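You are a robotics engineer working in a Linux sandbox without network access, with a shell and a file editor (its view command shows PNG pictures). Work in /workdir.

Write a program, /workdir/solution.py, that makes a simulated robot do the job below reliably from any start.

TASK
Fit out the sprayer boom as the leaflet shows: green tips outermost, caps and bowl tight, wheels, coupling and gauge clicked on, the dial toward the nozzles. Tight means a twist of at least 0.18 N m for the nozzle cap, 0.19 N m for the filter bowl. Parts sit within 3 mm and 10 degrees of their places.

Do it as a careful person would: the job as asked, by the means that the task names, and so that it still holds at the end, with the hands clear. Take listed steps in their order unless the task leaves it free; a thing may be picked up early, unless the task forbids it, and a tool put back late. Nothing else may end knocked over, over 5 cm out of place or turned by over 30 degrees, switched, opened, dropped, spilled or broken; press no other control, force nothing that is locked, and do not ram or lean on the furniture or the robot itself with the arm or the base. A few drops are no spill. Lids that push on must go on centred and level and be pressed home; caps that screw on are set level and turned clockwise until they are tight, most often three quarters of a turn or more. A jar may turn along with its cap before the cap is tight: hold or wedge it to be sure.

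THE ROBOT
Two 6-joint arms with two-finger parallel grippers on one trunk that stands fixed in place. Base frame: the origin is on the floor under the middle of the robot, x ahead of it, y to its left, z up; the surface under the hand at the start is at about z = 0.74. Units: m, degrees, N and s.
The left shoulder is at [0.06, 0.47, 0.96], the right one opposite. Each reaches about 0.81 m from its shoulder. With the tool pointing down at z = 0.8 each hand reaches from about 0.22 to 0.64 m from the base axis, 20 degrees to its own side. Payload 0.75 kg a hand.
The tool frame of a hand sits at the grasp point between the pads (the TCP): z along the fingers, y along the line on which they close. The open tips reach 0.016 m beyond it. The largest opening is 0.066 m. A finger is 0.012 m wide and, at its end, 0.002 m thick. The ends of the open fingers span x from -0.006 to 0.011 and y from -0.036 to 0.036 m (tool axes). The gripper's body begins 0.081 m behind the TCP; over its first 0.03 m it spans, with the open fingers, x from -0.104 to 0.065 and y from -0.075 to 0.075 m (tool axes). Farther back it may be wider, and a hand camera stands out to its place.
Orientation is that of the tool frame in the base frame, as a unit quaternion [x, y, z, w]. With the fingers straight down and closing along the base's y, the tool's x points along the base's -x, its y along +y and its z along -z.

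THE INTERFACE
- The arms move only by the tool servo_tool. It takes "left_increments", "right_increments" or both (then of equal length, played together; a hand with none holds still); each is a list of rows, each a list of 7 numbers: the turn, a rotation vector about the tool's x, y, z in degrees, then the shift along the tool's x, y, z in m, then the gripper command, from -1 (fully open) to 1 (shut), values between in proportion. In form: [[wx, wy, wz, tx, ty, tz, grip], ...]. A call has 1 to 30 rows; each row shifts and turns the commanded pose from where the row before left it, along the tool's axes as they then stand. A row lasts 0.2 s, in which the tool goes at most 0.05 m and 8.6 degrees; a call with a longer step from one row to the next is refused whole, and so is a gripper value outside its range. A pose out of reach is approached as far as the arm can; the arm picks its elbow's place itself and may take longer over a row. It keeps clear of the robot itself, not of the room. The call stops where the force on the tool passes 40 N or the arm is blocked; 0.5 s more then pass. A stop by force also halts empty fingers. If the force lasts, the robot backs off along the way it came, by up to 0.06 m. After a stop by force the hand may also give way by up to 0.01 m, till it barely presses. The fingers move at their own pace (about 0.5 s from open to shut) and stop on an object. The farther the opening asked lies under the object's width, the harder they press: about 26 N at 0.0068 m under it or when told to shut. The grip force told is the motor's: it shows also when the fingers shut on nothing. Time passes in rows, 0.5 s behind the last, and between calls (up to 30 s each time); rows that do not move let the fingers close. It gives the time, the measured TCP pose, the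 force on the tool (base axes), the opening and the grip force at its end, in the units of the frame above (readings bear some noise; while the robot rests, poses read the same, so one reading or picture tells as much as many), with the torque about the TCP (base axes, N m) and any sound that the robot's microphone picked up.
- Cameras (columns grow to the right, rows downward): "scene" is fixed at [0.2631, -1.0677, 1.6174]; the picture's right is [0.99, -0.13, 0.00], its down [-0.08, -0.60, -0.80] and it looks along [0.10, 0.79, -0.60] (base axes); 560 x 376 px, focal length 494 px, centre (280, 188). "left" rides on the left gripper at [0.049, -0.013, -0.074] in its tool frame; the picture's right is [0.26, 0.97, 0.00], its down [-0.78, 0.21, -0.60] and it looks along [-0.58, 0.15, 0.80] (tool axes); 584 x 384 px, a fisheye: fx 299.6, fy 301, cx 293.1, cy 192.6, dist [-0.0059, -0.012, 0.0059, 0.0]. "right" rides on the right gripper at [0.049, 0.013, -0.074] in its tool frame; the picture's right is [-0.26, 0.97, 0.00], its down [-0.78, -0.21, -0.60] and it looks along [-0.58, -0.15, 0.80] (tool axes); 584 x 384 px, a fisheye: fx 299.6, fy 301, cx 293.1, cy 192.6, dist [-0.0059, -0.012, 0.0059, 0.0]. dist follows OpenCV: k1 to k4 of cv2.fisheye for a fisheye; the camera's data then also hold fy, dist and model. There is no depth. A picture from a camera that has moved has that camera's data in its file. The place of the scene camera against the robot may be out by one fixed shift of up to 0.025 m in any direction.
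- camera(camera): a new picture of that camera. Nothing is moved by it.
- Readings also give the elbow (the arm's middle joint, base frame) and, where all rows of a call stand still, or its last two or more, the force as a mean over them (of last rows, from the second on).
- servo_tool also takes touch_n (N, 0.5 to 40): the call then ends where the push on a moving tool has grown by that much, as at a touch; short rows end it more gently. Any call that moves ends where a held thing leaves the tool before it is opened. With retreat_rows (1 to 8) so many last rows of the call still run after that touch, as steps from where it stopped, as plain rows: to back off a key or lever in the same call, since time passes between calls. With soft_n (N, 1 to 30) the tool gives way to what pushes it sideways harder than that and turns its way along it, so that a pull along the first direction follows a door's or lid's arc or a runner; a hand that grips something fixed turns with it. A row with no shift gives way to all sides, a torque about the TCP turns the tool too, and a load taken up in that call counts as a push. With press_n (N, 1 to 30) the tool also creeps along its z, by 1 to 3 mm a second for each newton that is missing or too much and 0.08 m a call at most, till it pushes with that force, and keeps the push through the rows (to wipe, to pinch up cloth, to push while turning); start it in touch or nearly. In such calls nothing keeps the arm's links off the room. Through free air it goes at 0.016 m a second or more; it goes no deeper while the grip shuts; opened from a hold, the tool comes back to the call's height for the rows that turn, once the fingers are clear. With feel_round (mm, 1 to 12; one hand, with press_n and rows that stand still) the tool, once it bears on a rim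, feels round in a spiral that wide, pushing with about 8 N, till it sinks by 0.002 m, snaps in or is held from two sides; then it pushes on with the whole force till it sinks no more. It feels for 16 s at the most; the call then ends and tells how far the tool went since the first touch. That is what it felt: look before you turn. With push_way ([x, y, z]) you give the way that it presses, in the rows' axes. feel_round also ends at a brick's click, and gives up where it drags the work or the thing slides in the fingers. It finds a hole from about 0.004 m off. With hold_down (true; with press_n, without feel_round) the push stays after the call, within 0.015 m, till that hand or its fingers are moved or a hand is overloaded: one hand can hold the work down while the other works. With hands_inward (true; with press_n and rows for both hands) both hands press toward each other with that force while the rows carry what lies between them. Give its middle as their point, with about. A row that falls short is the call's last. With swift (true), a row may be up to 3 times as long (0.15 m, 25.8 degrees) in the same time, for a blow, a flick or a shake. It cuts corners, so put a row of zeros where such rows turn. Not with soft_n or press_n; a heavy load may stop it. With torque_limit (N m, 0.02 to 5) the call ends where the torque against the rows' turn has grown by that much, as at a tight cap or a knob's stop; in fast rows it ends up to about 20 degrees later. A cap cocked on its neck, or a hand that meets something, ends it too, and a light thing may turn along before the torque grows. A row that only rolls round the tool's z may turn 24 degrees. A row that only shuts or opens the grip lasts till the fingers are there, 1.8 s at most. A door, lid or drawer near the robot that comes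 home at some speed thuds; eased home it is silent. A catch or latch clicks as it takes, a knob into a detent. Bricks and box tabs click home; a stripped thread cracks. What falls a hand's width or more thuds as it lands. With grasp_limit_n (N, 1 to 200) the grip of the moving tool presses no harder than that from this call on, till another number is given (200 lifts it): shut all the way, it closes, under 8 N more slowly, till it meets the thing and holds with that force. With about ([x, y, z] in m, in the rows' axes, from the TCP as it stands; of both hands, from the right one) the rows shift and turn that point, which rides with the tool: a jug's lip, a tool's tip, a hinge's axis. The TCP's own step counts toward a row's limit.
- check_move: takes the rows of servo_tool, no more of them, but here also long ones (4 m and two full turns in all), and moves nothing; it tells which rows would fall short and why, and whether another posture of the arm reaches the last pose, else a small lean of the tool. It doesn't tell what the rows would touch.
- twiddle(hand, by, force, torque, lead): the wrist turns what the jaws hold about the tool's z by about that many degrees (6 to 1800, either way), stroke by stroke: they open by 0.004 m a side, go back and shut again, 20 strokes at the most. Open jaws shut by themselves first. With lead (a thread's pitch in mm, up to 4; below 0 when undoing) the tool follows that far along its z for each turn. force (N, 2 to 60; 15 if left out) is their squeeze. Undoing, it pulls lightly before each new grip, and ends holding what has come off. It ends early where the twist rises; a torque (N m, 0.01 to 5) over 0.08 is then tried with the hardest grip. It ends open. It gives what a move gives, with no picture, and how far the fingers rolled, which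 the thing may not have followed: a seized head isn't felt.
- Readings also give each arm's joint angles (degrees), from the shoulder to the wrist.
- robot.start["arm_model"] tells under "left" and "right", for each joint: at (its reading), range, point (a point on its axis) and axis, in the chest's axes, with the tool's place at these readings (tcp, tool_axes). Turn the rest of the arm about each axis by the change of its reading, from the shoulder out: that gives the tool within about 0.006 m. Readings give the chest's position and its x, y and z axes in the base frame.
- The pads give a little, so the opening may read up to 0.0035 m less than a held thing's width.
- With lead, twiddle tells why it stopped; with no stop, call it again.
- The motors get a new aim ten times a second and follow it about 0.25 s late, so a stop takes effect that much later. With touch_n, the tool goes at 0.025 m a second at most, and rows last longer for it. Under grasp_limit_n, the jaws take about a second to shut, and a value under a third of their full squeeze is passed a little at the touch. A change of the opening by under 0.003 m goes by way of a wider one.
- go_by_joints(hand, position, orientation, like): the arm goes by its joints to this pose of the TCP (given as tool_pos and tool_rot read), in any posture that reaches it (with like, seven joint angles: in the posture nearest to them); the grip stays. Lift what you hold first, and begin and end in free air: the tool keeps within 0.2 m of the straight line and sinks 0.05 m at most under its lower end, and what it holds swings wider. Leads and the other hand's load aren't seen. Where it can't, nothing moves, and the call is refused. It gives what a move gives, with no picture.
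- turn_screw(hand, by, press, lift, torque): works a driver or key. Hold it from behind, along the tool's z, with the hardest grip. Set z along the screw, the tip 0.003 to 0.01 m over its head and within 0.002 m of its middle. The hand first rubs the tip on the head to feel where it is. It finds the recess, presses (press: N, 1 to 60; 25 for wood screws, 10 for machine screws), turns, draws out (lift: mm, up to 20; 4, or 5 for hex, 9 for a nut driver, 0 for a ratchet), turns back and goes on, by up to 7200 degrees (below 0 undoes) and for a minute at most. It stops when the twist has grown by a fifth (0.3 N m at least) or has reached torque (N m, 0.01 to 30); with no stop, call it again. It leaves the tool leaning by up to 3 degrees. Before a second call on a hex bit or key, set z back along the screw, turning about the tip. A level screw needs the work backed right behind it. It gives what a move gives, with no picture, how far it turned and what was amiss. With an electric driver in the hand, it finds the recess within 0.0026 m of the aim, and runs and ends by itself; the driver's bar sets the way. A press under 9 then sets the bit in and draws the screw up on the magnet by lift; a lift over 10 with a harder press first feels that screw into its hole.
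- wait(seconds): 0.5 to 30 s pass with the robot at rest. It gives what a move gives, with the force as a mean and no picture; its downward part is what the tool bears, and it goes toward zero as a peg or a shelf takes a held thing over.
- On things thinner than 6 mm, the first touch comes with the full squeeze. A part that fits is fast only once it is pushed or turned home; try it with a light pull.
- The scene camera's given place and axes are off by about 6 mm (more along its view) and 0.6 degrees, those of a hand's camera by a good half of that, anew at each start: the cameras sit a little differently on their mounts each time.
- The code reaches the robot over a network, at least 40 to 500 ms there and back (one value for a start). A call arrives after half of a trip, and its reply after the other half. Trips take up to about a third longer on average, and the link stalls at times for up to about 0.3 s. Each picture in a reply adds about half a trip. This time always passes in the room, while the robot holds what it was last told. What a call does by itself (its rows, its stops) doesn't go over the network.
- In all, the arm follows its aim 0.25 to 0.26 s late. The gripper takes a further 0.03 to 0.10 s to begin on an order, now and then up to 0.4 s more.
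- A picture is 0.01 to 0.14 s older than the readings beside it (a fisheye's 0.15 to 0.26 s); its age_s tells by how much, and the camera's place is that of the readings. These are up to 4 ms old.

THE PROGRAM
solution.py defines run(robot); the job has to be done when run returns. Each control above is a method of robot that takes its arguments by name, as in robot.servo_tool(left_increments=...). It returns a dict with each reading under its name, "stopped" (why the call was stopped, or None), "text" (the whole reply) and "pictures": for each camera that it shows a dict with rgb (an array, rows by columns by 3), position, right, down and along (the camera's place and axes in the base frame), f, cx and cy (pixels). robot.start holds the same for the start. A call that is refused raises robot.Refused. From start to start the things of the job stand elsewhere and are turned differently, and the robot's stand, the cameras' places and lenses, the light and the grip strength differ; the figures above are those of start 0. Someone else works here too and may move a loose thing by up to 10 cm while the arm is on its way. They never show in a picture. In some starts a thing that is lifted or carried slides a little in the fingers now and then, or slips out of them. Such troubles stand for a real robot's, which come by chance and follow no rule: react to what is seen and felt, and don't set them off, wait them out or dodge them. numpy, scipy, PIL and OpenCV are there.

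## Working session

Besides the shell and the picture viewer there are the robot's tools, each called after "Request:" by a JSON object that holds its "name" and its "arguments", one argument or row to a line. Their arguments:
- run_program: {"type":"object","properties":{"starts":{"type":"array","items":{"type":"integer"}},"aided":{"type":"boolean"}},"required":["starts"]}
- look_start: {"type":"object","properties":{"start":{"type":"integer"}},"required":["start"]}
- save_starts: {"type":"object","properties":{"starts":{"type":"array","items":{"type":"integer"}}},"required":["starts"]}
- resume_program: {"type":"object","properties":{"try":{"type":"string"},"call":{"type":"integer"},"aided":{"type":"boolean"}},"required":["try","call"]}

Start 0 reads:
time_s: 0.0
left_tool_pos: [0.403, 0.297, 1.0058]
left_tool_rot: [0.002, 1.0, 0.005, -0.008]
left_contact_force: [-0.2, 0.0, 0.3]
left_wrist_torque: [0.01, -0.03, 0.01]
left_width: 0.066
left_grip_force: 0.0
left_joint angles: [26.8, 6.2, 0.0, 92.6, 0.0, 82.3, 26.5]
left_elbow: [0.1418, 0.4289, 1.2519]
right_tool_pos: [0.2788, -0.0726, 1.0663]
right_tool_rot: [-0.003, 1.0, -0.01, -0.005]
right_contact_force: [0.1, 1.0, -0.5]
right_wrist_torque: [-0.03, 0.02, 0.0]
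right_width: 0.066
right_grip_force: 0.0
right_joint angles: [61.1, 20.7, 0.0, 60.3, 0.0, 100.2, 60.8]
right_elbow: [0.1379, -0.3281, 1.2192]
chest position: [0.0, -0.0001, 0.96]
chest axes: [[1.0, 0.0, 0.0], [0.0, 1.0, 0.0], [0.0, 0.0, 1.0]]
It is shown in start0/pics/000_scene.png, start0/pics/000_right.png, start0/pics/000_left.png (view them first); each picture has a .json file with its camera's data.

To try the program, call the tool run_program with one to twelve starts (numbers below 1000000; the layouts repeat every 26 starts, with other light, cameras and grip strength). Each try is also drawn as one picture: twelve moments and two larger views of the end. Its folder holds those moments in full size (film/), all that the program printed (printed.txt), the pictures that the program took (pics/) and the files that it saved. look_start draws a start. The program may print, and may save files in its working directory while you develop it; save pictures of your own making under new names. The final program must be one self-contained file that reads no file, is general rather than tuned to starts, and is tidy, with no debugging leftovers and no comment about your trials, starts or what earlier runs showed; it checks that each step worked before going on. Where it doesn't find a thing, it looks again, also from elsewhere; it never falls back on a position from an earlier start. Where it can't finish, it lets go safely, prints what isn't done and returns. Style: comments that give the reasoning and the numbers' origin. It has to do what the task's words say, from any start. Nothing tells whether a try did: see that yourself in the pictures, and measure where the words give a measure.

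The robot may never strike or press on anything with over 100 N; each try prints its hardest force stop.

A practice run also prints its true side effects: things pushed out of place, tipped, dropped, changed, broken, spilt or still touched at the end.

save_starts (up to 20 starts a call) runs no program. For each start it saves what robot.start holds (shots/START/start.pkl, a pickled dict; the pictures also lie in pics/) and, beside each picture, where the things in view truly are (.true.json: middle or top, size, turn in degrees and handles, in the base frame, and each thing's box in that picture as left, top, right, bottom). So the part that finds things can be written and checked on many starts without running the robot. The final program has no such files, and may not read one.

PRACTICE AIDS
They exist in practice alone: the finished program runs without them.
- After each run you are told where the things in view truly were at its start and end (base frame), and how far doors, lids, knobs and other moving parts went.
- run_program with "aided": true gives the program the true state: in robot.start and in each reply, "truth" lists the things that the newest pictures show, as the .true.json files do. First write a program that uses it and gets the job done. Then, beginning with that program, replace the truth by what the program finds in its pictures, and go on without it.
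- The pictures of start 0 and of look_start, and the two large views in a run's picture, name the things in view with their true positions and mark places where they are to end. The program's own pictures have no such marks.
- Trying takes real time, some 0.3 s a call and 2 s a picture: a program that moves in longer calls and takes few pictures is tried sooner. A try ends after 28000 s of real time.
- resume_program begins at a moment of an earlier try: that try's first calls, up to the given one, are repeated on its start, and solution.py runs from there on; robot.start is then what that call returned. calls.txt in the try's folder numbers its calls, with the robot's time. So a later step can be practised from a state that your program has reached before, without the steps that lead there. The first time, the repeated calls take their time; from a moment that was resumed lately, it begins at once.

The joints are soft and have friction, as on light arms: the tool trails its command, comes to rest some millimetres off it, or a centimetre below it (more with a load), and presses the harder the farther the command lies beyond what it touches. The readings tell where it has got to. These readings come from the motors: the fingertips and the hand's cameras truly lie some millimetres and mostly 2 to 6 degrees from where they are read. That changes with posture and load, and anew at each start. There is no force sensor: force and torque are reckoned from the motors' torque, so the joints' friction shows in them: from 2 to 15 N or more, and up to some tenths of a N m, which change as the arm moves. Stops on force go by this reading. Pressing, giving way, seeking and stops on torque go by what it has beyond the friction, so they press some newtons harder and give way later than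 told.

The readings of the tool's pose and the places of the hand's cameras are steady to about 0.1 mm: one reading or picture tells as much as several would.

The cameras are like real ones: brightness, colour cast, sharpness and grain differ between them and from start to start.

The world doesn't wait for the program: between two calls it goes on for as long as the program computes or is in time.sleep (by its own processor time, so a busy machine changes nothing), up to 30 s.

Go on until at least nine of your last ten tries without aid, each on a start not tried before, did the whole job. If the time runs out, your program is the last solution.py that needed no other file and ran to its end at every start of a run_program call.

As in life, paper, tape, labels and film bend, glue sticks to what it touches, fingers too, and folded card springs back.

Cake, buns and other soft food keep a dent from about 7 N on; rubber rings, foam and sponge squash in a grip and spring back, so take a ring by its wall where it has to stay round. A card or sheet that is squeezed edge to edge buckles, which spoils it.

```bash
cd /workdir; ls -laR . | head -50; cat start0/pics/*.json; nproc; free -g; python3 -c "import cv2, scipy, numpy; print(cv2.__version__, scipy.__version__, numpy.__version__)"
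```

```text
.:
total 16
drwxr-xr-x  4 agent agent 4096 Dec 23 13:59 .
drwxr-xr-x 22 root  root  4096 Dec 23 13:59 ..
drwxr-xr-x  2 agent agent 4096 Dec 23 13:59 pics
drwxr-xr-x  3 agent agent 4096 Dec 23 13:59 start0

./pics:
total 8
drwxr-xr-x 2 agent agent 4096 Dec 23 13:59 .
drwxr-xr-x 4 agent agent 4096 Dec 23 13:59 ..

./start0:
total 12
drwxr-xr-x 3 agent agent 4096 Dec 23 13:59 .
drwxr-xr-x 4 agent agent 4096 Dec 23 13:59 ..
drwxr-xr-x 2 agent agent 4096 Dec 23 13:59 pics

./start0/pics:
total 1024
drwxr-xr-x 2 agent agent   4096 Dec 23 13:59 .
drwxr-xr-x 3 agent agent   4096 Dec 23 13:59 ..
-rw-r--r-- 1 agent agent    269 Jan  1  1970 000_left.json
-rw-r--r-- 1 agent agent 343616 Jan  1  1970 000_left.png
-rw-r--r-- 1 agent agent    273 Jan  1  1970 000_right.json
-rw-r--r-- 1 agent agent 337927 Jan  1  1970 000_right.png
-rw-r--r-- 1 agent agent    197 Jan  1  1970 000_scene.json
-rw-r--r-- 1 agent agent 341933 Jan  1  1970 000_scene.png
{"position": [0.3571, 0.2843, 1.0809], "right": [-0.2533, 0.9673, 0.0149], "down": [0.786, 0.1968, 0.586], "along": [0.5639, 0.1601, -0.8102], "f": 299.6, "cx": 293.1, "cy": 192.6, "fy": 301.0, "dist": [-0.0059, -0.012, 0.0059, 0.0], "model": "fisheye", "age_s": 0.194}{"position": [0.2318, -0.0586, 1.1407], "right": [0.2499, 0.968, -0.0198], "down": [0.7831, -0.1901, 0.5921], "along": [0.5695, -0.1635, -0.8056], "f": 299.6, "cx": 293.1, "cy": 192.6, "fy": 301.0, "dist": [-0.0059, -0.012, 0.0059, 0.0], "model": "fisheye", "age_s": 0.241}{"position": [0.2631, -1.0677, 1.6174], "right": [0.9917, -0.1285, 0.0], "down": [-0.0772, -0.5955, -0.7996], "along": [0.1028, 0.793, -0.6005], "f": 493.7, "cx": 280.0, "cy": 188.0, "age_s": 0.12}2
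               total        used        free      shared  buff/cache   available
Mem:               3           0           3           0           0           3
Swap:              0           0           0
4.12.0 1.16.1 2.3.5
```

View /workdir/start0/pics/000_scene.png

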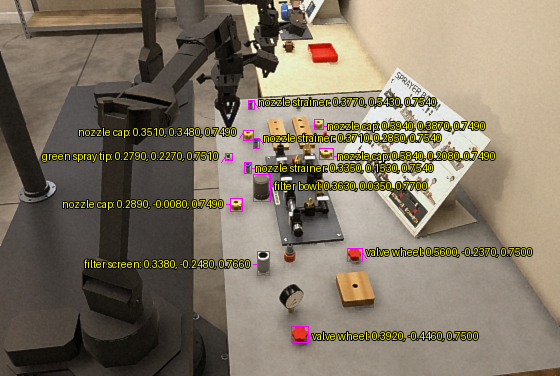

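View /workdir/start0/pics/000_right.png

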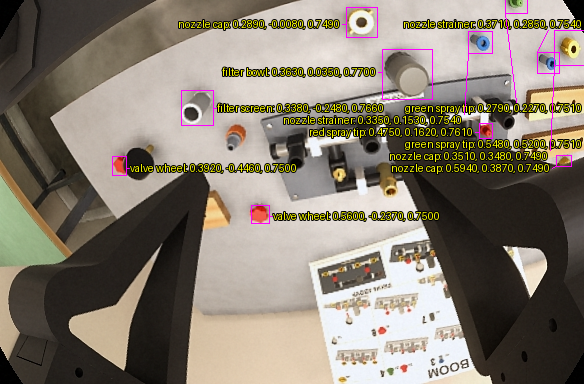

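View /workdir/start0/pics/000_left.png

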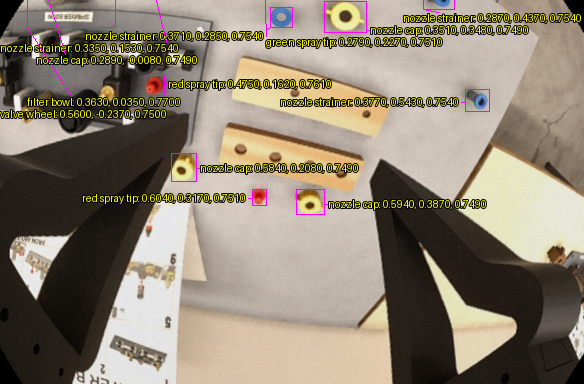

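Request:
{"name": "save_starts", "arguments": {
  "starts": [0,1,2,3,4,5,6,7,8,9,10,11,12,13,14,15,16,17,18,19]
}}

```text
shots/0: start.pkl, pics/000_scene.true.json, pics/000_right.true.json, pics/000_left.true.json
shots/1: start.pkl, pics/000_scene.true.json, pics/000_right.true.json, pics/000_left.true.json
shots/2: start.pkl, pics/000_scene.true.json, pics/000_right.true.json, pics/000_left.true.json
shots/3: start.pkl, pics/000_scene.true.json, pics/000_right.true.json, pics/000_left.true.json
shots/4: start.pkl, pics/000_scene.true.json, pics/000_right.true.json, pics/000_left.true.json
shots/5: start.pkl, pics/000_scene.true.json, pics/000_right.true.json, pics/000_left.true.json
shots/6: start.pkl, pics/000_scene.true.json, pics/000_right.true.json, pics/000_left.true.json
shots/7: start.pkl, pics/000_scene.true.json, pics/000_right.true.json, pics/000_left.true.json
shots/8: start.pkl, pics/000_scene.true.json, pics/000_right.true.json, pics/000_left.true.json
shots/9: start.pkl, pics/000_scene.true.json, pics/000_right.true.json, pics/000_left.true.json
shots/10: start.pkl, pics/000_scene.true.json, pics/000_right.true.json, pics/000_left.true.json
shots/11: start.pkl, pics/000_scene.true.json, pics/000_right.true.json, pics/000_left.true.json
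shots/12: start.pkl, pics/000_scene.true.json, pics/000_right.true.json, pics/000_left.true.json
shots/13: start.pkl, pics/000_scene.true.json, pics/000_right.true.json, pics/000_left.true.json
shots/14: start.pkl, pics/000_scene.true.json, pics/000_right.true.json, pics/000_left.true.json
shots/15: start.pkl, pics/000_scene.true.json, pics/000_right.true.json, pics/000_left.true.json
shots/16: start.pkl, pics/000_scene.true.json, pics/000_right.true.json, pics/000_left.true.json
shots/17: start.pkl, pics/000_scene.true.json, pics/000_right.true.json, pics/000_left.true.json
shots/18: start.pkl, pics/000_scene.true.json, pics/000_right.true.json, pics/000_left.true.json
shots/19: start.pkl, pics/000_scene.true.json, pics/000_right.true.json, pics/000_left.true.json
```

Request:
{"name": "look_start", "arguments": {
  "start": 1
}}

```text
time_s: 0.0
left_tool_pos: [0.3321, 0.1212, 1.0153]
left_tool_rot: [0.003, 1.0, 0.007, -0.007]
left_contact_force: [-0.4, -0.3, -0.5]
left_wrist_torque: [0.0, 0.04, 0.01]
left_width: 0.066
left_grip_force: 0.1
left_joint angles: [52.0, 17.4, 0.0, 75.1, 0.2, 88.6, 51.6]
left_elbow: [0.1498, 0.3539, 1.228]
right_tool_pos: [0.268, -0.1082, 1.075]
right_tool_rot: [-0.003, 1.0, -0.009, -0.006]
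right_contact_force: [0.2, 0.1, 0.2]
right_wrist_torque: [0.02, -0.01, -0.01]
right_width: 0.066
right_grip_force: 0.1
right_joint angles: [60.1, 12.7, 0.0, 70.6, 0.1, 98.0, 59.8]
right_elbow: [0.122, -0.363, 1.2399]
chest position: [0.0, 0.0001, 0.96]
chest axes: [[1.0, 0.0, 0.0], [0.0, 1.0, 0.0], [0.0, 0.0, 1.0]]
pictures: runs/002_start1/pics/000_scene.png, runs/002_start1/pics/000_right.png, runs/002_start1/pics/000_left.png
```

```bash
cd /workdir; ls -R shots/0 runs; cat shots/0/pics/000_scene.true.json; echo; cat shots/0/pics/000_left.true.json; echo;  cat shots/0/pics/000_right.true.json; python3 -c "
import pickle
d=pickle.load(open('shots/0/start.pkl','rb'))
for k,v in d.items():
    if k!='pictures': print(k,':',v)
for c,p in d['pictures'].items(): print(c,{k:(v if k!='rgb' else v.shape) for k,v in p.items()})
"
```

```text
runs:
002_start1

runs/002_start1:
pics

runs/002_start1/pics:
000_left.json
000_left.png
000_right.json
000_right.png
000_scene.json
000_scene.png

shots/0:
pics
start.pkl

shots/0/pics:
000_left.json
000_left.png
000_left.true.json
000_right.json
000_right.png
000_right.true.json
000_scene.json
000_scene.png
000_scene.true.json
{"time_s": 0.0, "things": [{"name": "nozzle strainer", "centre": [0.371, 0.285, 0.754], "size": [0.021, 0.021, 0.029], "yaw": -33.0, "tilt": 0, "foot_top_z": [0.74, 0.769], "box": [253, 138, 259, 148]}, {"name": "green spray tip", "centre": [0.279, 0.227, 0.751], "size": [0.02, 0.02, 0.022], "yaw": 127.0, "tilt": 0, "foot_top_z": [0.74, 0.762], "box": [225, 153, 232, 160]}, {"name": "nozzle strainer", "centre": [0.287, 0.437, 0.754], "size": [0.021, 0.021, 0.029], "yaw": -31.0, "tilt": 0, "foot_top_z": [0.74, 0.769]}, {"name": "red spray tip", "centre": [0.604, 0.317, 0.751], "size": [0.02, 0.02, 0.022], "yaw": -126.0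, "tilt": 0, "foot_top_z": [0.74, 0.762]}, {"name": "nozzle strainer", "centre": [0.377, 0.543, 0.754], "size": [0.021, 0.021, 0.029], "yaw": -88.0, "tilt": 0, "foot_top_z": [0.74, 0.769], "box": [248, 100, 254, 109]}, {"name": "red spray tip", "centre": [0.475, 0.162, 0.761], "size": [0.02, 0.02, 0.022], "yaw": 149.0, "tilt": 0, "foot_top_z": [0.75, 0.772]}, {"name": "nozzle strainer", "centre": [0.335, 0.153, 0.754], "size": [0.021, 0.021, 0.029], "yaw": 78.0, "tilt": 0, "foot_top_z": [0.74, 0.769], "box": [244, 162, 251, 173]}, {"name": "green spray tip", "centre": [0.548, 0.52, 0.751], "size": [0.02, 0.02, 0.022], "yaw": 162.0, "tilt": 0, "foot_top_z": [0.74, 0.762]}, {"name": "filter screen", "centre": [0.338, -0.248, 0.766], "size": [0.029, 0.029, 0.052], "yaw": 43.0, "tilt": 0, "foot_top_z": [0.74, 0.792], "box": [257, 251, 269, 275]}, {"name": "nozzle cap", "centre": [0.351, 0.348, 0.749], "size": [0.042, 0.031, 0.019], "yaw": 94.0, "tilt": 0, "foot_top_z": [0.74, 0.759], "box": [243, 130, 253, 140]}, {"name": "nozzle cap", "centre": [0.594, 0.387, 0.749], "size": [0.042, 0.031, 0.019], "yaw": 84.0, "tilt": 0, "foot_top_z": [0.74, 0.759], "box": [314, 119, 323, 129]}, {"name": "nozzle cap", "centre": [0.289, -0.008, 0.749], "size": [0.042, 0.031, 0.019], "yaw": -55.0, "tilt": 0, "foot_top_z": [0.74, 0.759], "box": [230, 198, 242, 211]}, {"name": "nozzle cap", "centre": [0.584, 0.208, 0.749], "size": [0.042, 0.031, 0.019], "yaw": 159.0, "tilt": 0, "foot_top_z": [0.74, 0.759], "box": [319, 148, 333, 159]}, {"name": "filter bowl", "centre": [0.363, 0.035, 0.77], "size": [0.045, 0.045, 0.061], "yaw": -50.0, "tilt": 0, "foot_top_z": [0.74, 0.801], "box": [253, 174, 270, 201]}, {"name": "valve wheel", "centre": [0.56, -0.237, 0.75], "size": [0.032, 0.032, 0.021], "yaw":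 -8.0, "tilt": 0, "foot_top_z": [0.74, 0.761], "box": [347, 248, 362, 261]}, {"name": "valve wheel", "centre": [0.392, -0.446, 0.75], "size": [0.032, 0.032, 0.021], "yaw": -69.0, "tilt": 0, "foot_top_z": [0.74, 0.761], "box": [291, 326, 308, 342]}]}
{"time_s": 0.0, "things": [{"name": "nozzle strainer", "centre": [0.371, 0.285, 0.754], "size": [0.021, 0.021, 0.029], "yaw": -33.0, "tilt": 0, "foot_top_z": [0.74, 0.769], "box": [270, 7, 292, 27]}, {"name": "green spray tip", "centre": [0.279, 0.227, 0.751], "size": [0.02, 0.02, 0.022], "yaw": 127.0, "tilt": 0, "foot_top_z": [0.74, 0.762], "box": [240, -83, 262, -64]}, {"name": "nozzle strainer", "centre": [0.287, 0.437, 0.754], "size": [0.021, 0.021, 0.029], "yaw": -31.0, "tilt": 0, "foot_top_z": [0.74, 0.769], "box": [423, -16, 454, 9]}, {"name": "red spray tip", "centre": [0.604, 0.317, 0.751], "size": [0.02, 0.02, 0.022], "yaw": -126.0, "tilt": 0, "foot_top_z": [0.74, 0.762], "box": [252, 189, 266, 205]}, {"name": "nozzle strainer", "centre": [0.377, 0.543, 0.754], "size": [0.021, 0.021, 0.029], "yaw": -88.0, "tilt": 0, "foot_top_z": [0.74, 0.769], "box": [465, 89, 489, 111]}, {"name": "red spray tip", "centre": [0.475, 0.162, 0.761], "size": [0.02, 0.02, 0.022], "yaw": 149.0, "tilt": 0, "foot_top_z": [0.75, 0.772], "box": [145, 75, 164, 95]}, {"name": "nozzle strainer", "centre": [0.335, 0.153, 0.754], "size": [0.021, 0.021, 0.029], "yaw": 78.0, "tilt": 0, "foot_top_z": [0.74, 0.769], "box": [150, -51, 183, -25]}, {"name": "green spray tip", "centre": [0.548, 0.52, 0.751], "size": [0.02, 0.02, 0.022], "yaw": 162.0, "tilt": 0, "foot_top_z": [0.74, 0.762]}, {"name": "filter screen", "centre": [0.338, -0.248, 0.766], "size": [0.029, 0.029, 0.052], "yaw": 43.0, "tilt": 0, "foot_top_z": [0.74, 0.792]}, {"name": "nozzle cap",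 "centre": [0.351, 0.348, 0.749], "size": [0.042, 0.031, 0.019], "yaw": 94.0, "tilt": 0, "foot_top_z": [0.74, 0.759], "box": [324, 1, 366, 32]}, {"name": "nozzle cap", "centre": [0.594, 0.387, 0.749], "size": [0.042, 0.031, 0.019], "yaw": 84.0, "tilt": 0, "foot_top_z": [0.74, 0.759], "box": [296, 189, 324, 214]}, {"name": "nozzle cap", "centre": [0.289, -0.008, 0.749], "size": [0.042, 0.031, 0.019], "yaw": -55.0, "tilt": 0, "foot_top_z": [0.74, 0.759], "box": [36, -96, 95, -40]}, {"name": "nozzle cap", "centre": [0.584, 0.208, 0.749], "size": [0.042, 0.031, 0.019], "yaw": 159.0, "tilt": 0, "foot_top_z": [0.74, 0.759], "box": [171, 153, 196, 181]}, {"name": "filter bowl", "centre": [0.363, 0.035, 0.77], "size": [0.045, 0.045, 0.061], "yaw": -50.0, "tilt": 0, "foot_top_z": [0.74, 0.801], "box": [27, -55, 115, 27]}, {"name": "valve wheel", "centre": [0.56, -0.237, 0.75], "size": [0.032, 0.032, 0.021], "yaw": -8.0, "tilt": 0, "foot_top_z": [0.74, 0.761], "box": [-37, 97, -19, 124]}, {"name": "valve wheel", "centre": [0.392, -0.446, 0.75], "size": [0.032, 0.032, 0.021], "yaw": -69.0, "tilt": 0, "foot_top_z": [0.74, 0.761]}]}
{"time_s": 0.0, "things": [{"name": "nozzle strainer", "centre": [0.371, 0.285, 0.754], "size": [0.021, 0.021, 0.029], "yaw": -33.0, "tilt": 0, "foot_top_z": [0.74, 0.769], "box": [537, 52, 559, 73]}, {"name": "green spray tip", "centre": [0.279, 0.227, 0.751], "size": [0.02, 0.02, 0.022], "yaw": 127.0, "tilt": 0, "foot_top_z": [0.74, 0.762], "box": [505, -10, 527, 13]}, {"name": "nozzle strainer", "centre": [0.287, 0.437, 0.754], "size": [0.021, 0.021, 0.029], "yaw": -31.0, "tilt": 0, "foot_top_z": [0.74, 0.769]}, {"name": "red spray tip", "centre": [0.604, 0.317, 0.751], "size": [0.02, 0.02, 0.022], "yaw": -126.0, "tilt": 0, "foot_top_z": [0.74, 0.762]},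 {"name": "nozzle strainer", "centre": [0.377, 0.543, 0.754], "size": [0.021, 0.021, 0.029], "yaw": -88.0, "tilt": 0, "foot_top_z": [0.74, 0.769]}, {"name": "red spray tip", "centre": [0.475, 0.162, 0.761], "size": [0.02, 0.02, 0.022], "yaw": 149.0, "tilt": 0, "foot_top_z": [0.75, 0.772], "box": [479, 123, 492, 138]}, {"name": "nozzle strainer", "centre": [0.335, 0.153, 0.754], "size": [0.021, 0.021, 0.029], "yaw": 78.0, "tilt": 0, "foot_top_z": [0.74, 0.769], "box": [468, 31, 492, 53]}, {"name": "green spray tip", "centre": [0.548, 0.52, 0.751], "size": [0.02, 0.02, 0.022], "yaw": 162.0, "tilt": 0, "foot_top_z": [0.74, 0.762], "box": [602, 132, 612, 144]}, {"name": "filter screen", "centre": [0.338, -0.248, 0.766], "size": [0.029, 0.029, 0.052], "yaw": 43.0, "tilt": 0, "foot_top_z": [0.74, 0.792], "box": [181, 90, 213, 125]}, {"name": "nozzle cap", "centre": [0.351, 0.348, 0.749], "size": [0.042, 0.031, 0.019], "yaw": 94.0, "tilt": 0, "foot_top_z": [0.74, 0.759], "box": [554, 30, 585, 65]}, {"name": "nozzle cap", "centre": [0.594, 0.387, 0.749], "size": [0.042, 0.031, 0.019], "yaw": 84.0, "tilt": 0, "foot_top_z": [0.74, 0.759], "box": [556, 155, 571, 166]}, {"name": "nozzle cap", "centre": [0.289, -0.008, 0.749], "size": [0.042, 0.031, 0.019], "yaw": -55.0, "tilt": 0, "foot_top_z": [0.74, 0.759], "box": [346, 7, 377, 37]}, {"name": "nozzle cap", "centre": [0.584, 0.208, 0.749], "size": [0.042, 0.031, 0.019], "yaw": 159.0, "tilt": 0, "foot_top_z": [0.74, 0.759]}, {"name": "filter bowl", "centre": [0.363, 0.035, 0.77], "size": [0.045, 0.045, 0.061], "yaw": -50.0, "tilt": 0, "foot_top_z": [0.74, 0.801], "box": [382, 49, 432, 99]}, {"name": "valve wheel", "centre": [0.56, -0.237, 0.75], "size": [0.032, 0.032, 0.021], "yaw": -8.0, "tilt": 0, "foot_top_z": [0.74, 0.761], "box":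 [251, 205, 269, 223]}, {"name": "valve wheel", "centre": [0.392, -0.446, 0.75], "size": [0.032, 0.032, 0.021], "yaw": -69.0, "tilt": 0, "foot_top_z": [0.74, 0.761], "box": [112, 156, 126, 175]}]}stopped : None
text : time_s: 0.0
left_tool_pos: [0.403, 0.297, 1.0058]
left_tool_rot: [0.002, 1.0, 0.005, -0.008]
left_contact_force: [-0.2, 0.0, 0.3]
left_wrist_torque: [0.01, -0.03, 0.01]
left_width: 0.066
left_grip_force: 0.0
left_joint angles: [26.8, 6.2, 0.0, 92.6, 0.0, 82.3, 26.5]
left_elbow: [0.1418, 0.4289, 1.2519]
right_tool_pos: [0.2788, -0.0726, 1.0663]
right_tool_rot: [-0.003, 1.0, -0.01, -0.005]
right_contact_force: [0.1, 1.0, -0.5]
right_wrist_torque: [-0.03, 0.02, 0.0]
right_width: 0.066
right_grip_force: 0.0
right_joint angles: [61.1, 20.7, 0.0, 60.3, 0.0, 100.2, 60.8]
right_elbow: [0.1379, -0.3281, 1.2192]
chest position: [0.0, -0.0001, 0.96]
chest axes: [[1.0, 0.0, 0.0], [0.0, 1.0, 0.0], [0.0, 0.0, 1.0]]
time_s : 0.0
left_tool_pos : [0.403, 0.297, 1.0058]
left_tool_rot : [0.002, 1.0, 0.005, -0.008]
left_contact_force : [-0.2, 0.0, 0.3]
left_wrist_torque : [0.01, -0.03, 0.01]
left_width : 0.066
left_grip_force : 0.0
left_joint angles : [26.8, 6.2, 0.0, 92.6, 0.0, 82.3, 26.5]
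left_elbow : [0.1418, 0.4289, 1.2519]
right_tool_pos : [0.2788, -0.0726, 1.0663]
right_tool_rot : [-0.003, 1.0, -0.01, -0.005]
right_contact_force : [0.1, 1.0, -0.5]
right_wrist_torque : [-0.03, 0.02, 0.0]
right_width : 0.066
right_grip_force : 0.0
right_joint angles : [61.1, 20.7, 0.0, 60.3, 0.0, 100.2, 60.8]
right_elbow : [0.1379, -0.3281, 1.2192]
chest position : [0.0, -0.0001, 0.96]
chest axes : [[1.0, 0.0, 0.0], [0.0, 1.0, 0.0], [0.0, 0.0, 1.0]]
arm_model : {'left': {'at': [26.76, 6.25, 0.0, 92.64, -0.03, 82.3, 26.54], 'range': [[-175.0, 175.0], [-104.0, 70.0], [0.0, 0.0], [2.0, 178.0], [-175.0, 175.0], [-105.0, 126.0], [-175.0, 175.0]], 'point': [[0.06, 0.47, -0.048], [0.06, 0.47, 0.0], [0.06, 0.47, 0.0], [0.142, 0.4286, 0.2917], [0.3184, 0.3397, 0.2608], [0.4067, 0.2952, 0.2454], [0.4047, 0.2962, 0.1407]], 'axis': [[0.0, 0.0, -1.0], [0.4503, 0.8929, 0.0], [0.0, 0.0, 0.0], [0.4503, 0.8929, 0.0], [-0.8821, 0.4449, 0.1545], [0.4504, 0.8928, 0.0005], [0.0182, -0.0098, 0.9998]], 'slides': [False, False, False, False, False, False, False], 'tcp': [0.4031, 0.2971, 0.0457], 'tool_axes': [[-0.9998, 0.0031, 0.0175], [0.0033, 0.9999, 0.0097], [-0.0174, 0.0098, -0.9998]]}, 'right': {'at': [61.12, 20.74, 0.0, 60.31, 0.05, 100.24, 60.76], 'range': [[-175.0, 175.0], [-104.0, 70.0], [0.0, 0.0], [2.0, 178.0], [-175.0, 175.0], [-105.0, 126.0], [-175.0, 175.0]], 'point': [[0.06, -0.47, -0.0481], [0.06, -0.47, 0.0], [0.06, -0.47, 0.0], [0.1382, -0.3282, 0.2595], [0.2336, -0.1552, 0.2906], [0.2813, -0.0687, 0.3061], [0.2801, -0.0707, 0.2014]], 'axis': [[0.0, 0.0, 1.0], [-0.8757, 0.4829, 0.0], [0.0, 0.0, 0.0], [-0.8757, 0.4829, 0.0], [0.477, 0.865, 0.1555], [-0.8757, 0.4828, 0.0008], [-0.0116, -0.0194, -0.9997]], 'slides': [False, False, False, False, False, False, False], 'tcp': [0.2791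, -0.0726, 0.1064], 'tool_axes': [[-0.9999, -0.0056, 0.011], [-0.0058, 0.9998, -0.0193], [-0.0108, -0.0194, -0.9998]]}}
scene {'position': array([ 0.2631, -1.0677,  1.6174]), 'right': array([ 0.9917, -0.1285,  0.    ]), 'down': array([-0.0772, -0.5955, -0.7996]), 'along': array([ 0.1028,  0.793 , -0.6005]), 'f': 493.7, 'cx': 280.0, 'cy': 188.0, 'age_s': 0.12, 'rgb': (376, 560, 3)}
right {'position': array([ 0.2318, -0.0586,  1.1407]), 'right': array([ 0.2499,  0.968 , -0.0198]), 'down': array([ 0.7831, -0.1901,  0.5921]), 'along': array([ 0.5695, -0.1635, -0.8056]), 'f': 299.6, 'cx': 293.1, 'cy': 192.6, 'fy': 301.0, 'dist': array([-0.0059, -0.012 ,  0.0059,  0.    ]), 'model': 'fisheye', 'age_s': 0.241, 'rgb': (384, 584, 3)}
left {'position': array([0.3571, 0.2843, 1.0809]), 'right': array([-0.2533,  0.9673,  0.0149]), 'down': array([0.786 , 0.1968, 0.586 ]), 'along': array([ 0.5639,  0.1601, -0.8102]), 'f': 299.6, 'cx': 293.1, 'cy': 192.6, 'fy': 301.0, 'dist': array([-0.0059, -0.012 ,  0.0059,  0.    ]), 'model': 'fisheye', 'age_s': 0.194, 'rgb': (384, 584, 3)}
```

View /workdir/runs/002_start1/pics/000_scene.png

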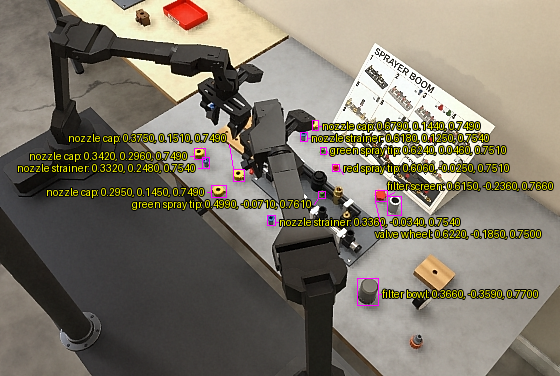

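```bash
cd /workdir; mkdir -p v; cat > up.py <<'E'
import sys,cv2
def up(src,dst,box=None,s=3):
    im=cv2.imread(src)
    if box: im=im[box[1]:box[3],box[0]:box[2]]
    cv2.imwrite(dst,cv2.resize(im,None,fx=s,fy=s,interpolation=cv2.INTER_CUBIC))
if __name__=='__main__':
    a=sys.argv
    up(a[1],a[2],[int(x) for x in a[4:8]] if len(a)>4 else None,float(a[3]))
E
python3 up.py shots/0/pics/000_scene.png v/a.png 4 200 50 520 376; python3 up.py shots/0/pics/000_right.png v/b.png 2.5
```

```text
(no output)
```

View /workdir/v/a.png

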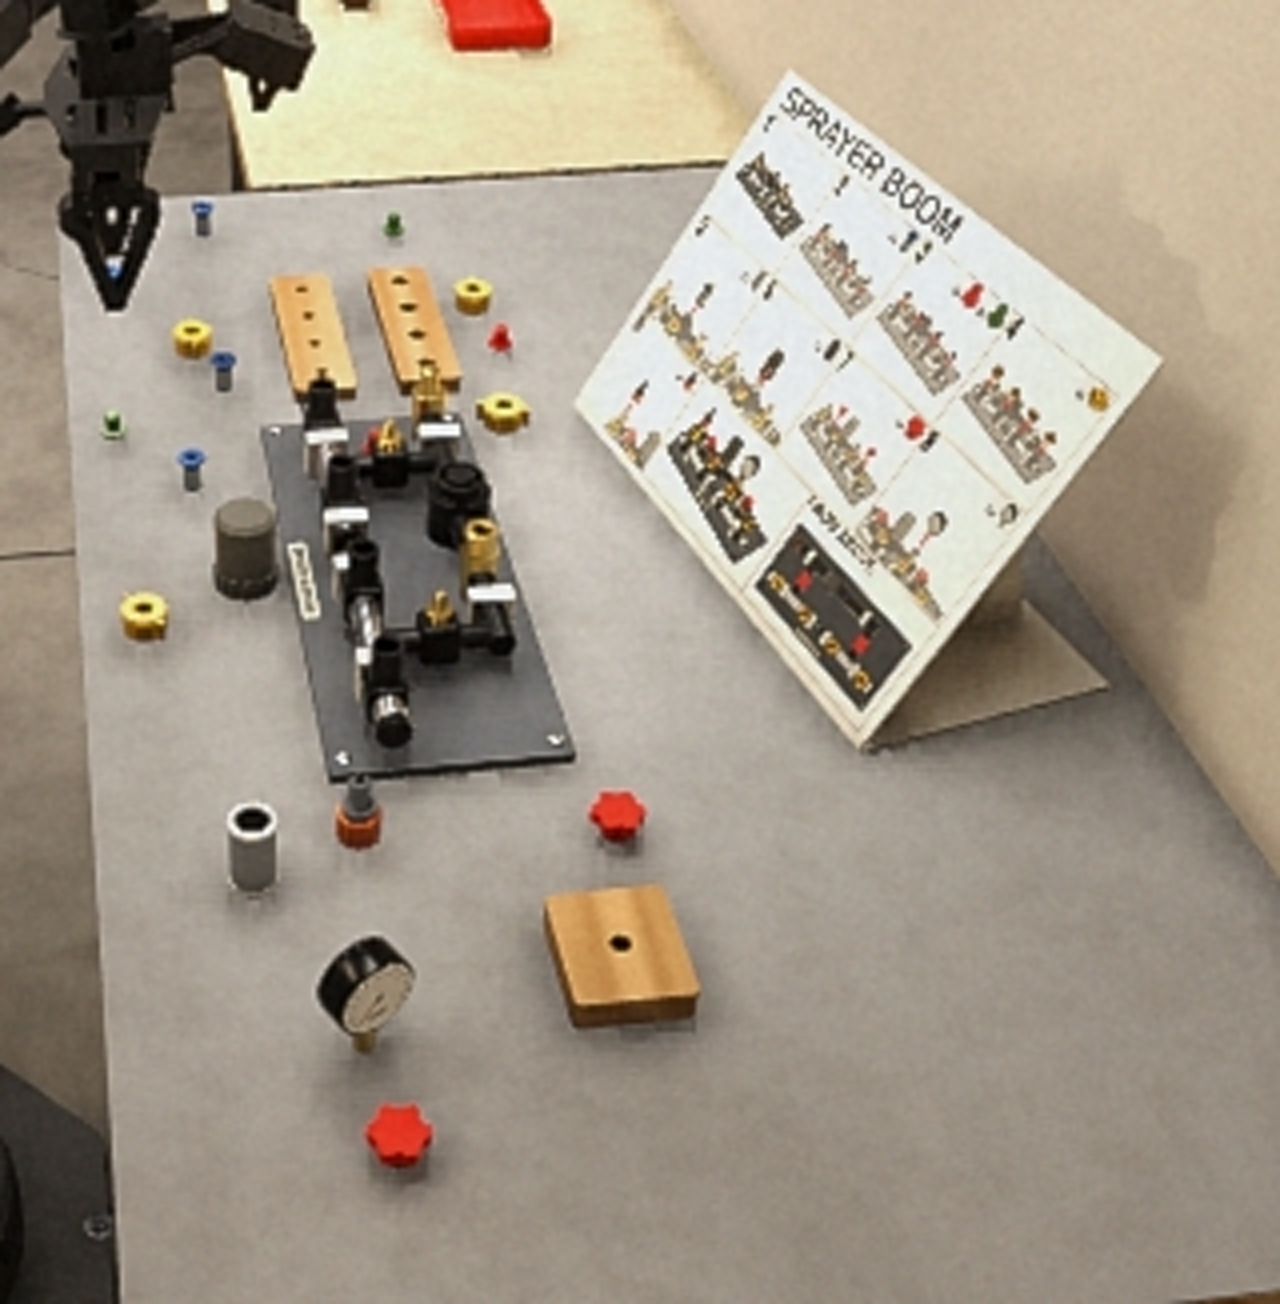

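View /workdir/v/b.png

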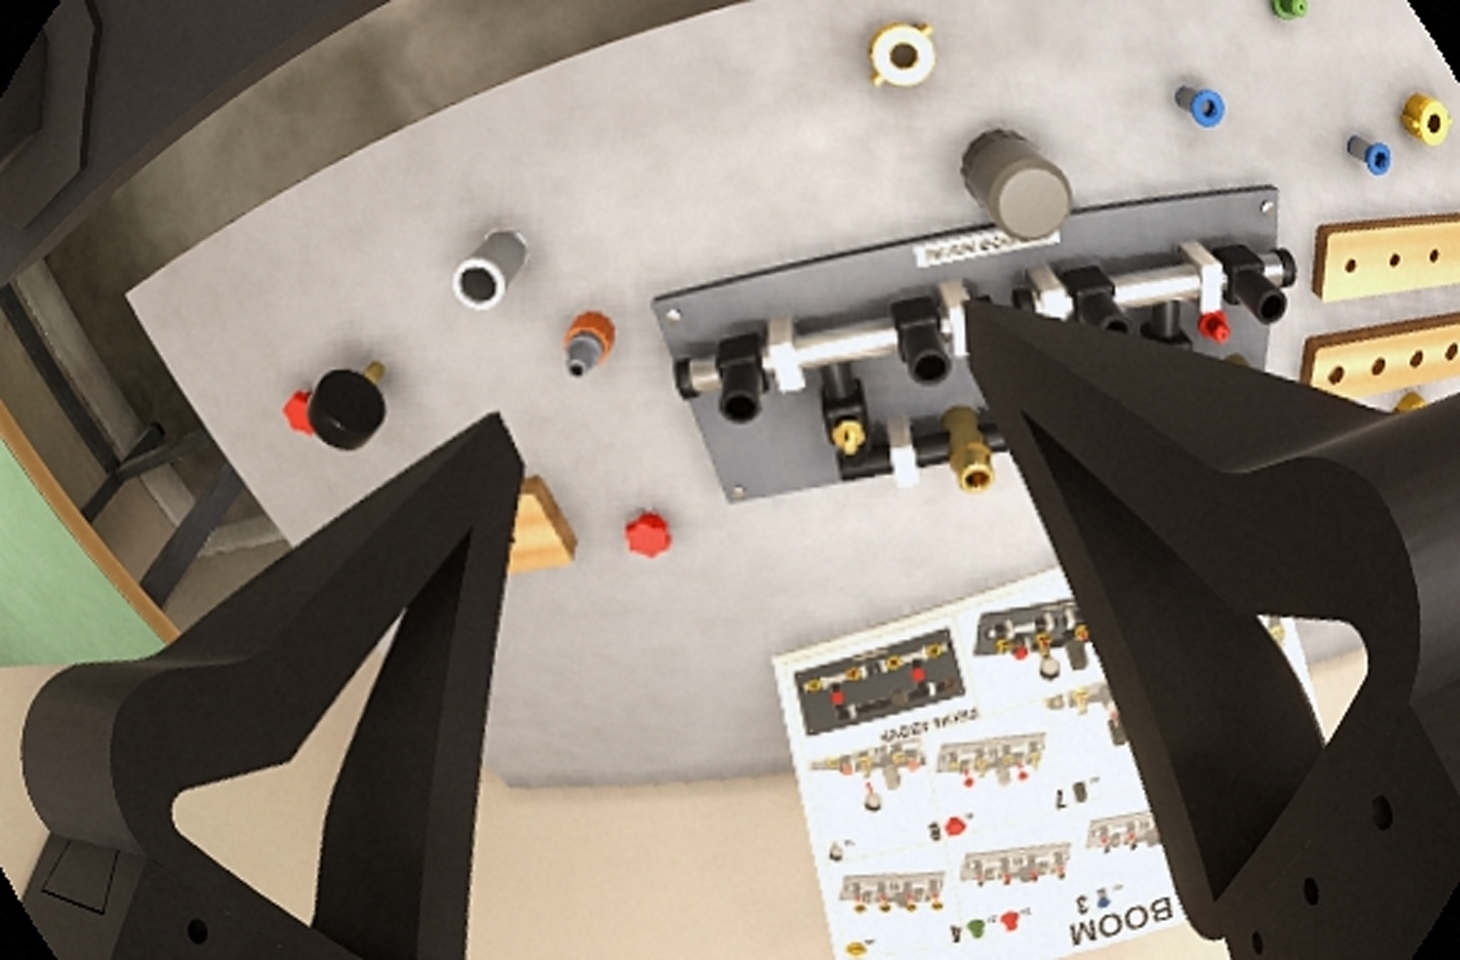

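Request:
{"name": "save_starts", "arguments": {
  "starts": [20,21,22,23,24,25]
}}

```text
shots/20: start.pkl, pics/000_scene.true.json, pics/000_right.true.json, pics/000_left.true.json
shots/21: start.pkl, pics/000_scene.true.json, pics/000_right.true.json, pics/000_left.true.json
shots/22: start.pkl, pics/000_scene.true.json, pics/000_right.true.json, pics/000_left.true.json
shots/23: start.pkl, pics/000_scene.true.json, pics/000_right.true.json, pics/000_left.true.json
shots/24: start.pkl, pics/000_scene.true.json, pics/000_right.true.json, pics/000_left.true.json
shots/25: start.pkl, pics/000_scene.true.json, pics/000_right.true.json, pics/000_left.true.json
```

```bash
cd /workdir; python3 -c "
import cv2,numpy as np
ims=[cv2.imread(f'shots/{i}/pics/000_scene.png') for i in range(12)]
cv2.imwrite('v/a.png',np.vstack([np.hstack(ims[i*3:i*3+3]) for i in range(4)]))
"; python3 -c "
import json
names={}
for i in range(20):
    T={}
    for c in ['scene','left','right']:
        d=json.load(open(f'shots/{i}/pics/000_{c}.true.json'))
        for t in d['things']: T[(t['name'],tuple(t['centre']))]=t
    print(i,len(T), [k for k in d if k not in('things','time_s')])
    for k,t in T.items(): names.setdefault(k[0],set()).add((tuple(t['size']),t['tilt'],tuple(t['foot_top_z']),tuple(sorted(t.keys()))))
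for k,v in names.items():
    print(k); [print('   ',x[:3]) for x in sorted(set(y[:3] for y in v))]
"
```

```text
0 16 []
1 16 []
2 16 []
3 16 []
4 16 []
5 16 []
6 16 []
7 16 []
8 16 []
9 16 []
10 16 []
11 16 []
12 16 []
13 16 []
14 16 []
15 16 []
16 16 []
17 16 []
18 16 []
19 16 []
nozzle strainer
    ((0.021, 0.021, 0.029), 0, (0.74, 0.769))
green spray tip
    ((0.02, 0.02, 0.022), 0, (0.74, 0.762))
    ((0.02, 0.02, 0.022), 0, (0.75, 0.772))
    ((0.02, 0.02, 0.022), 107, (0.732, 0.765))
    ((0.02, 0.02, 0.022), 107, (0.734, 0.763))
red spray tip
    ((0.02, 0.02, 0.022), 0, (0.74, 0.762))
    ((0.02, 0.02, 0.022), 0, (0.75, 0.772))
    ((0.02, 0.02, 0.022), 107, (0.732, 0.765))
    ((0.02, 0.02, 0.022), 107, (0.734, 0.763))
filter screen
    ((0.029, 0.029, 0.052), 0, (0.74, 0.792))
nozzle cap
    ((0.042, 0.031, 0.019), 0, (0.74, 0.759))
filter bowl
    ((0.045, 0.045, 0.061), 0, (0.74, 0.801))
valve wheel
    ((0.032, 0.032, 0.021), 0, (0.74, 0.761))
pressure gauge
    ((0.05, 0.022, 0.076), 0, (0.74, 0.816))
```

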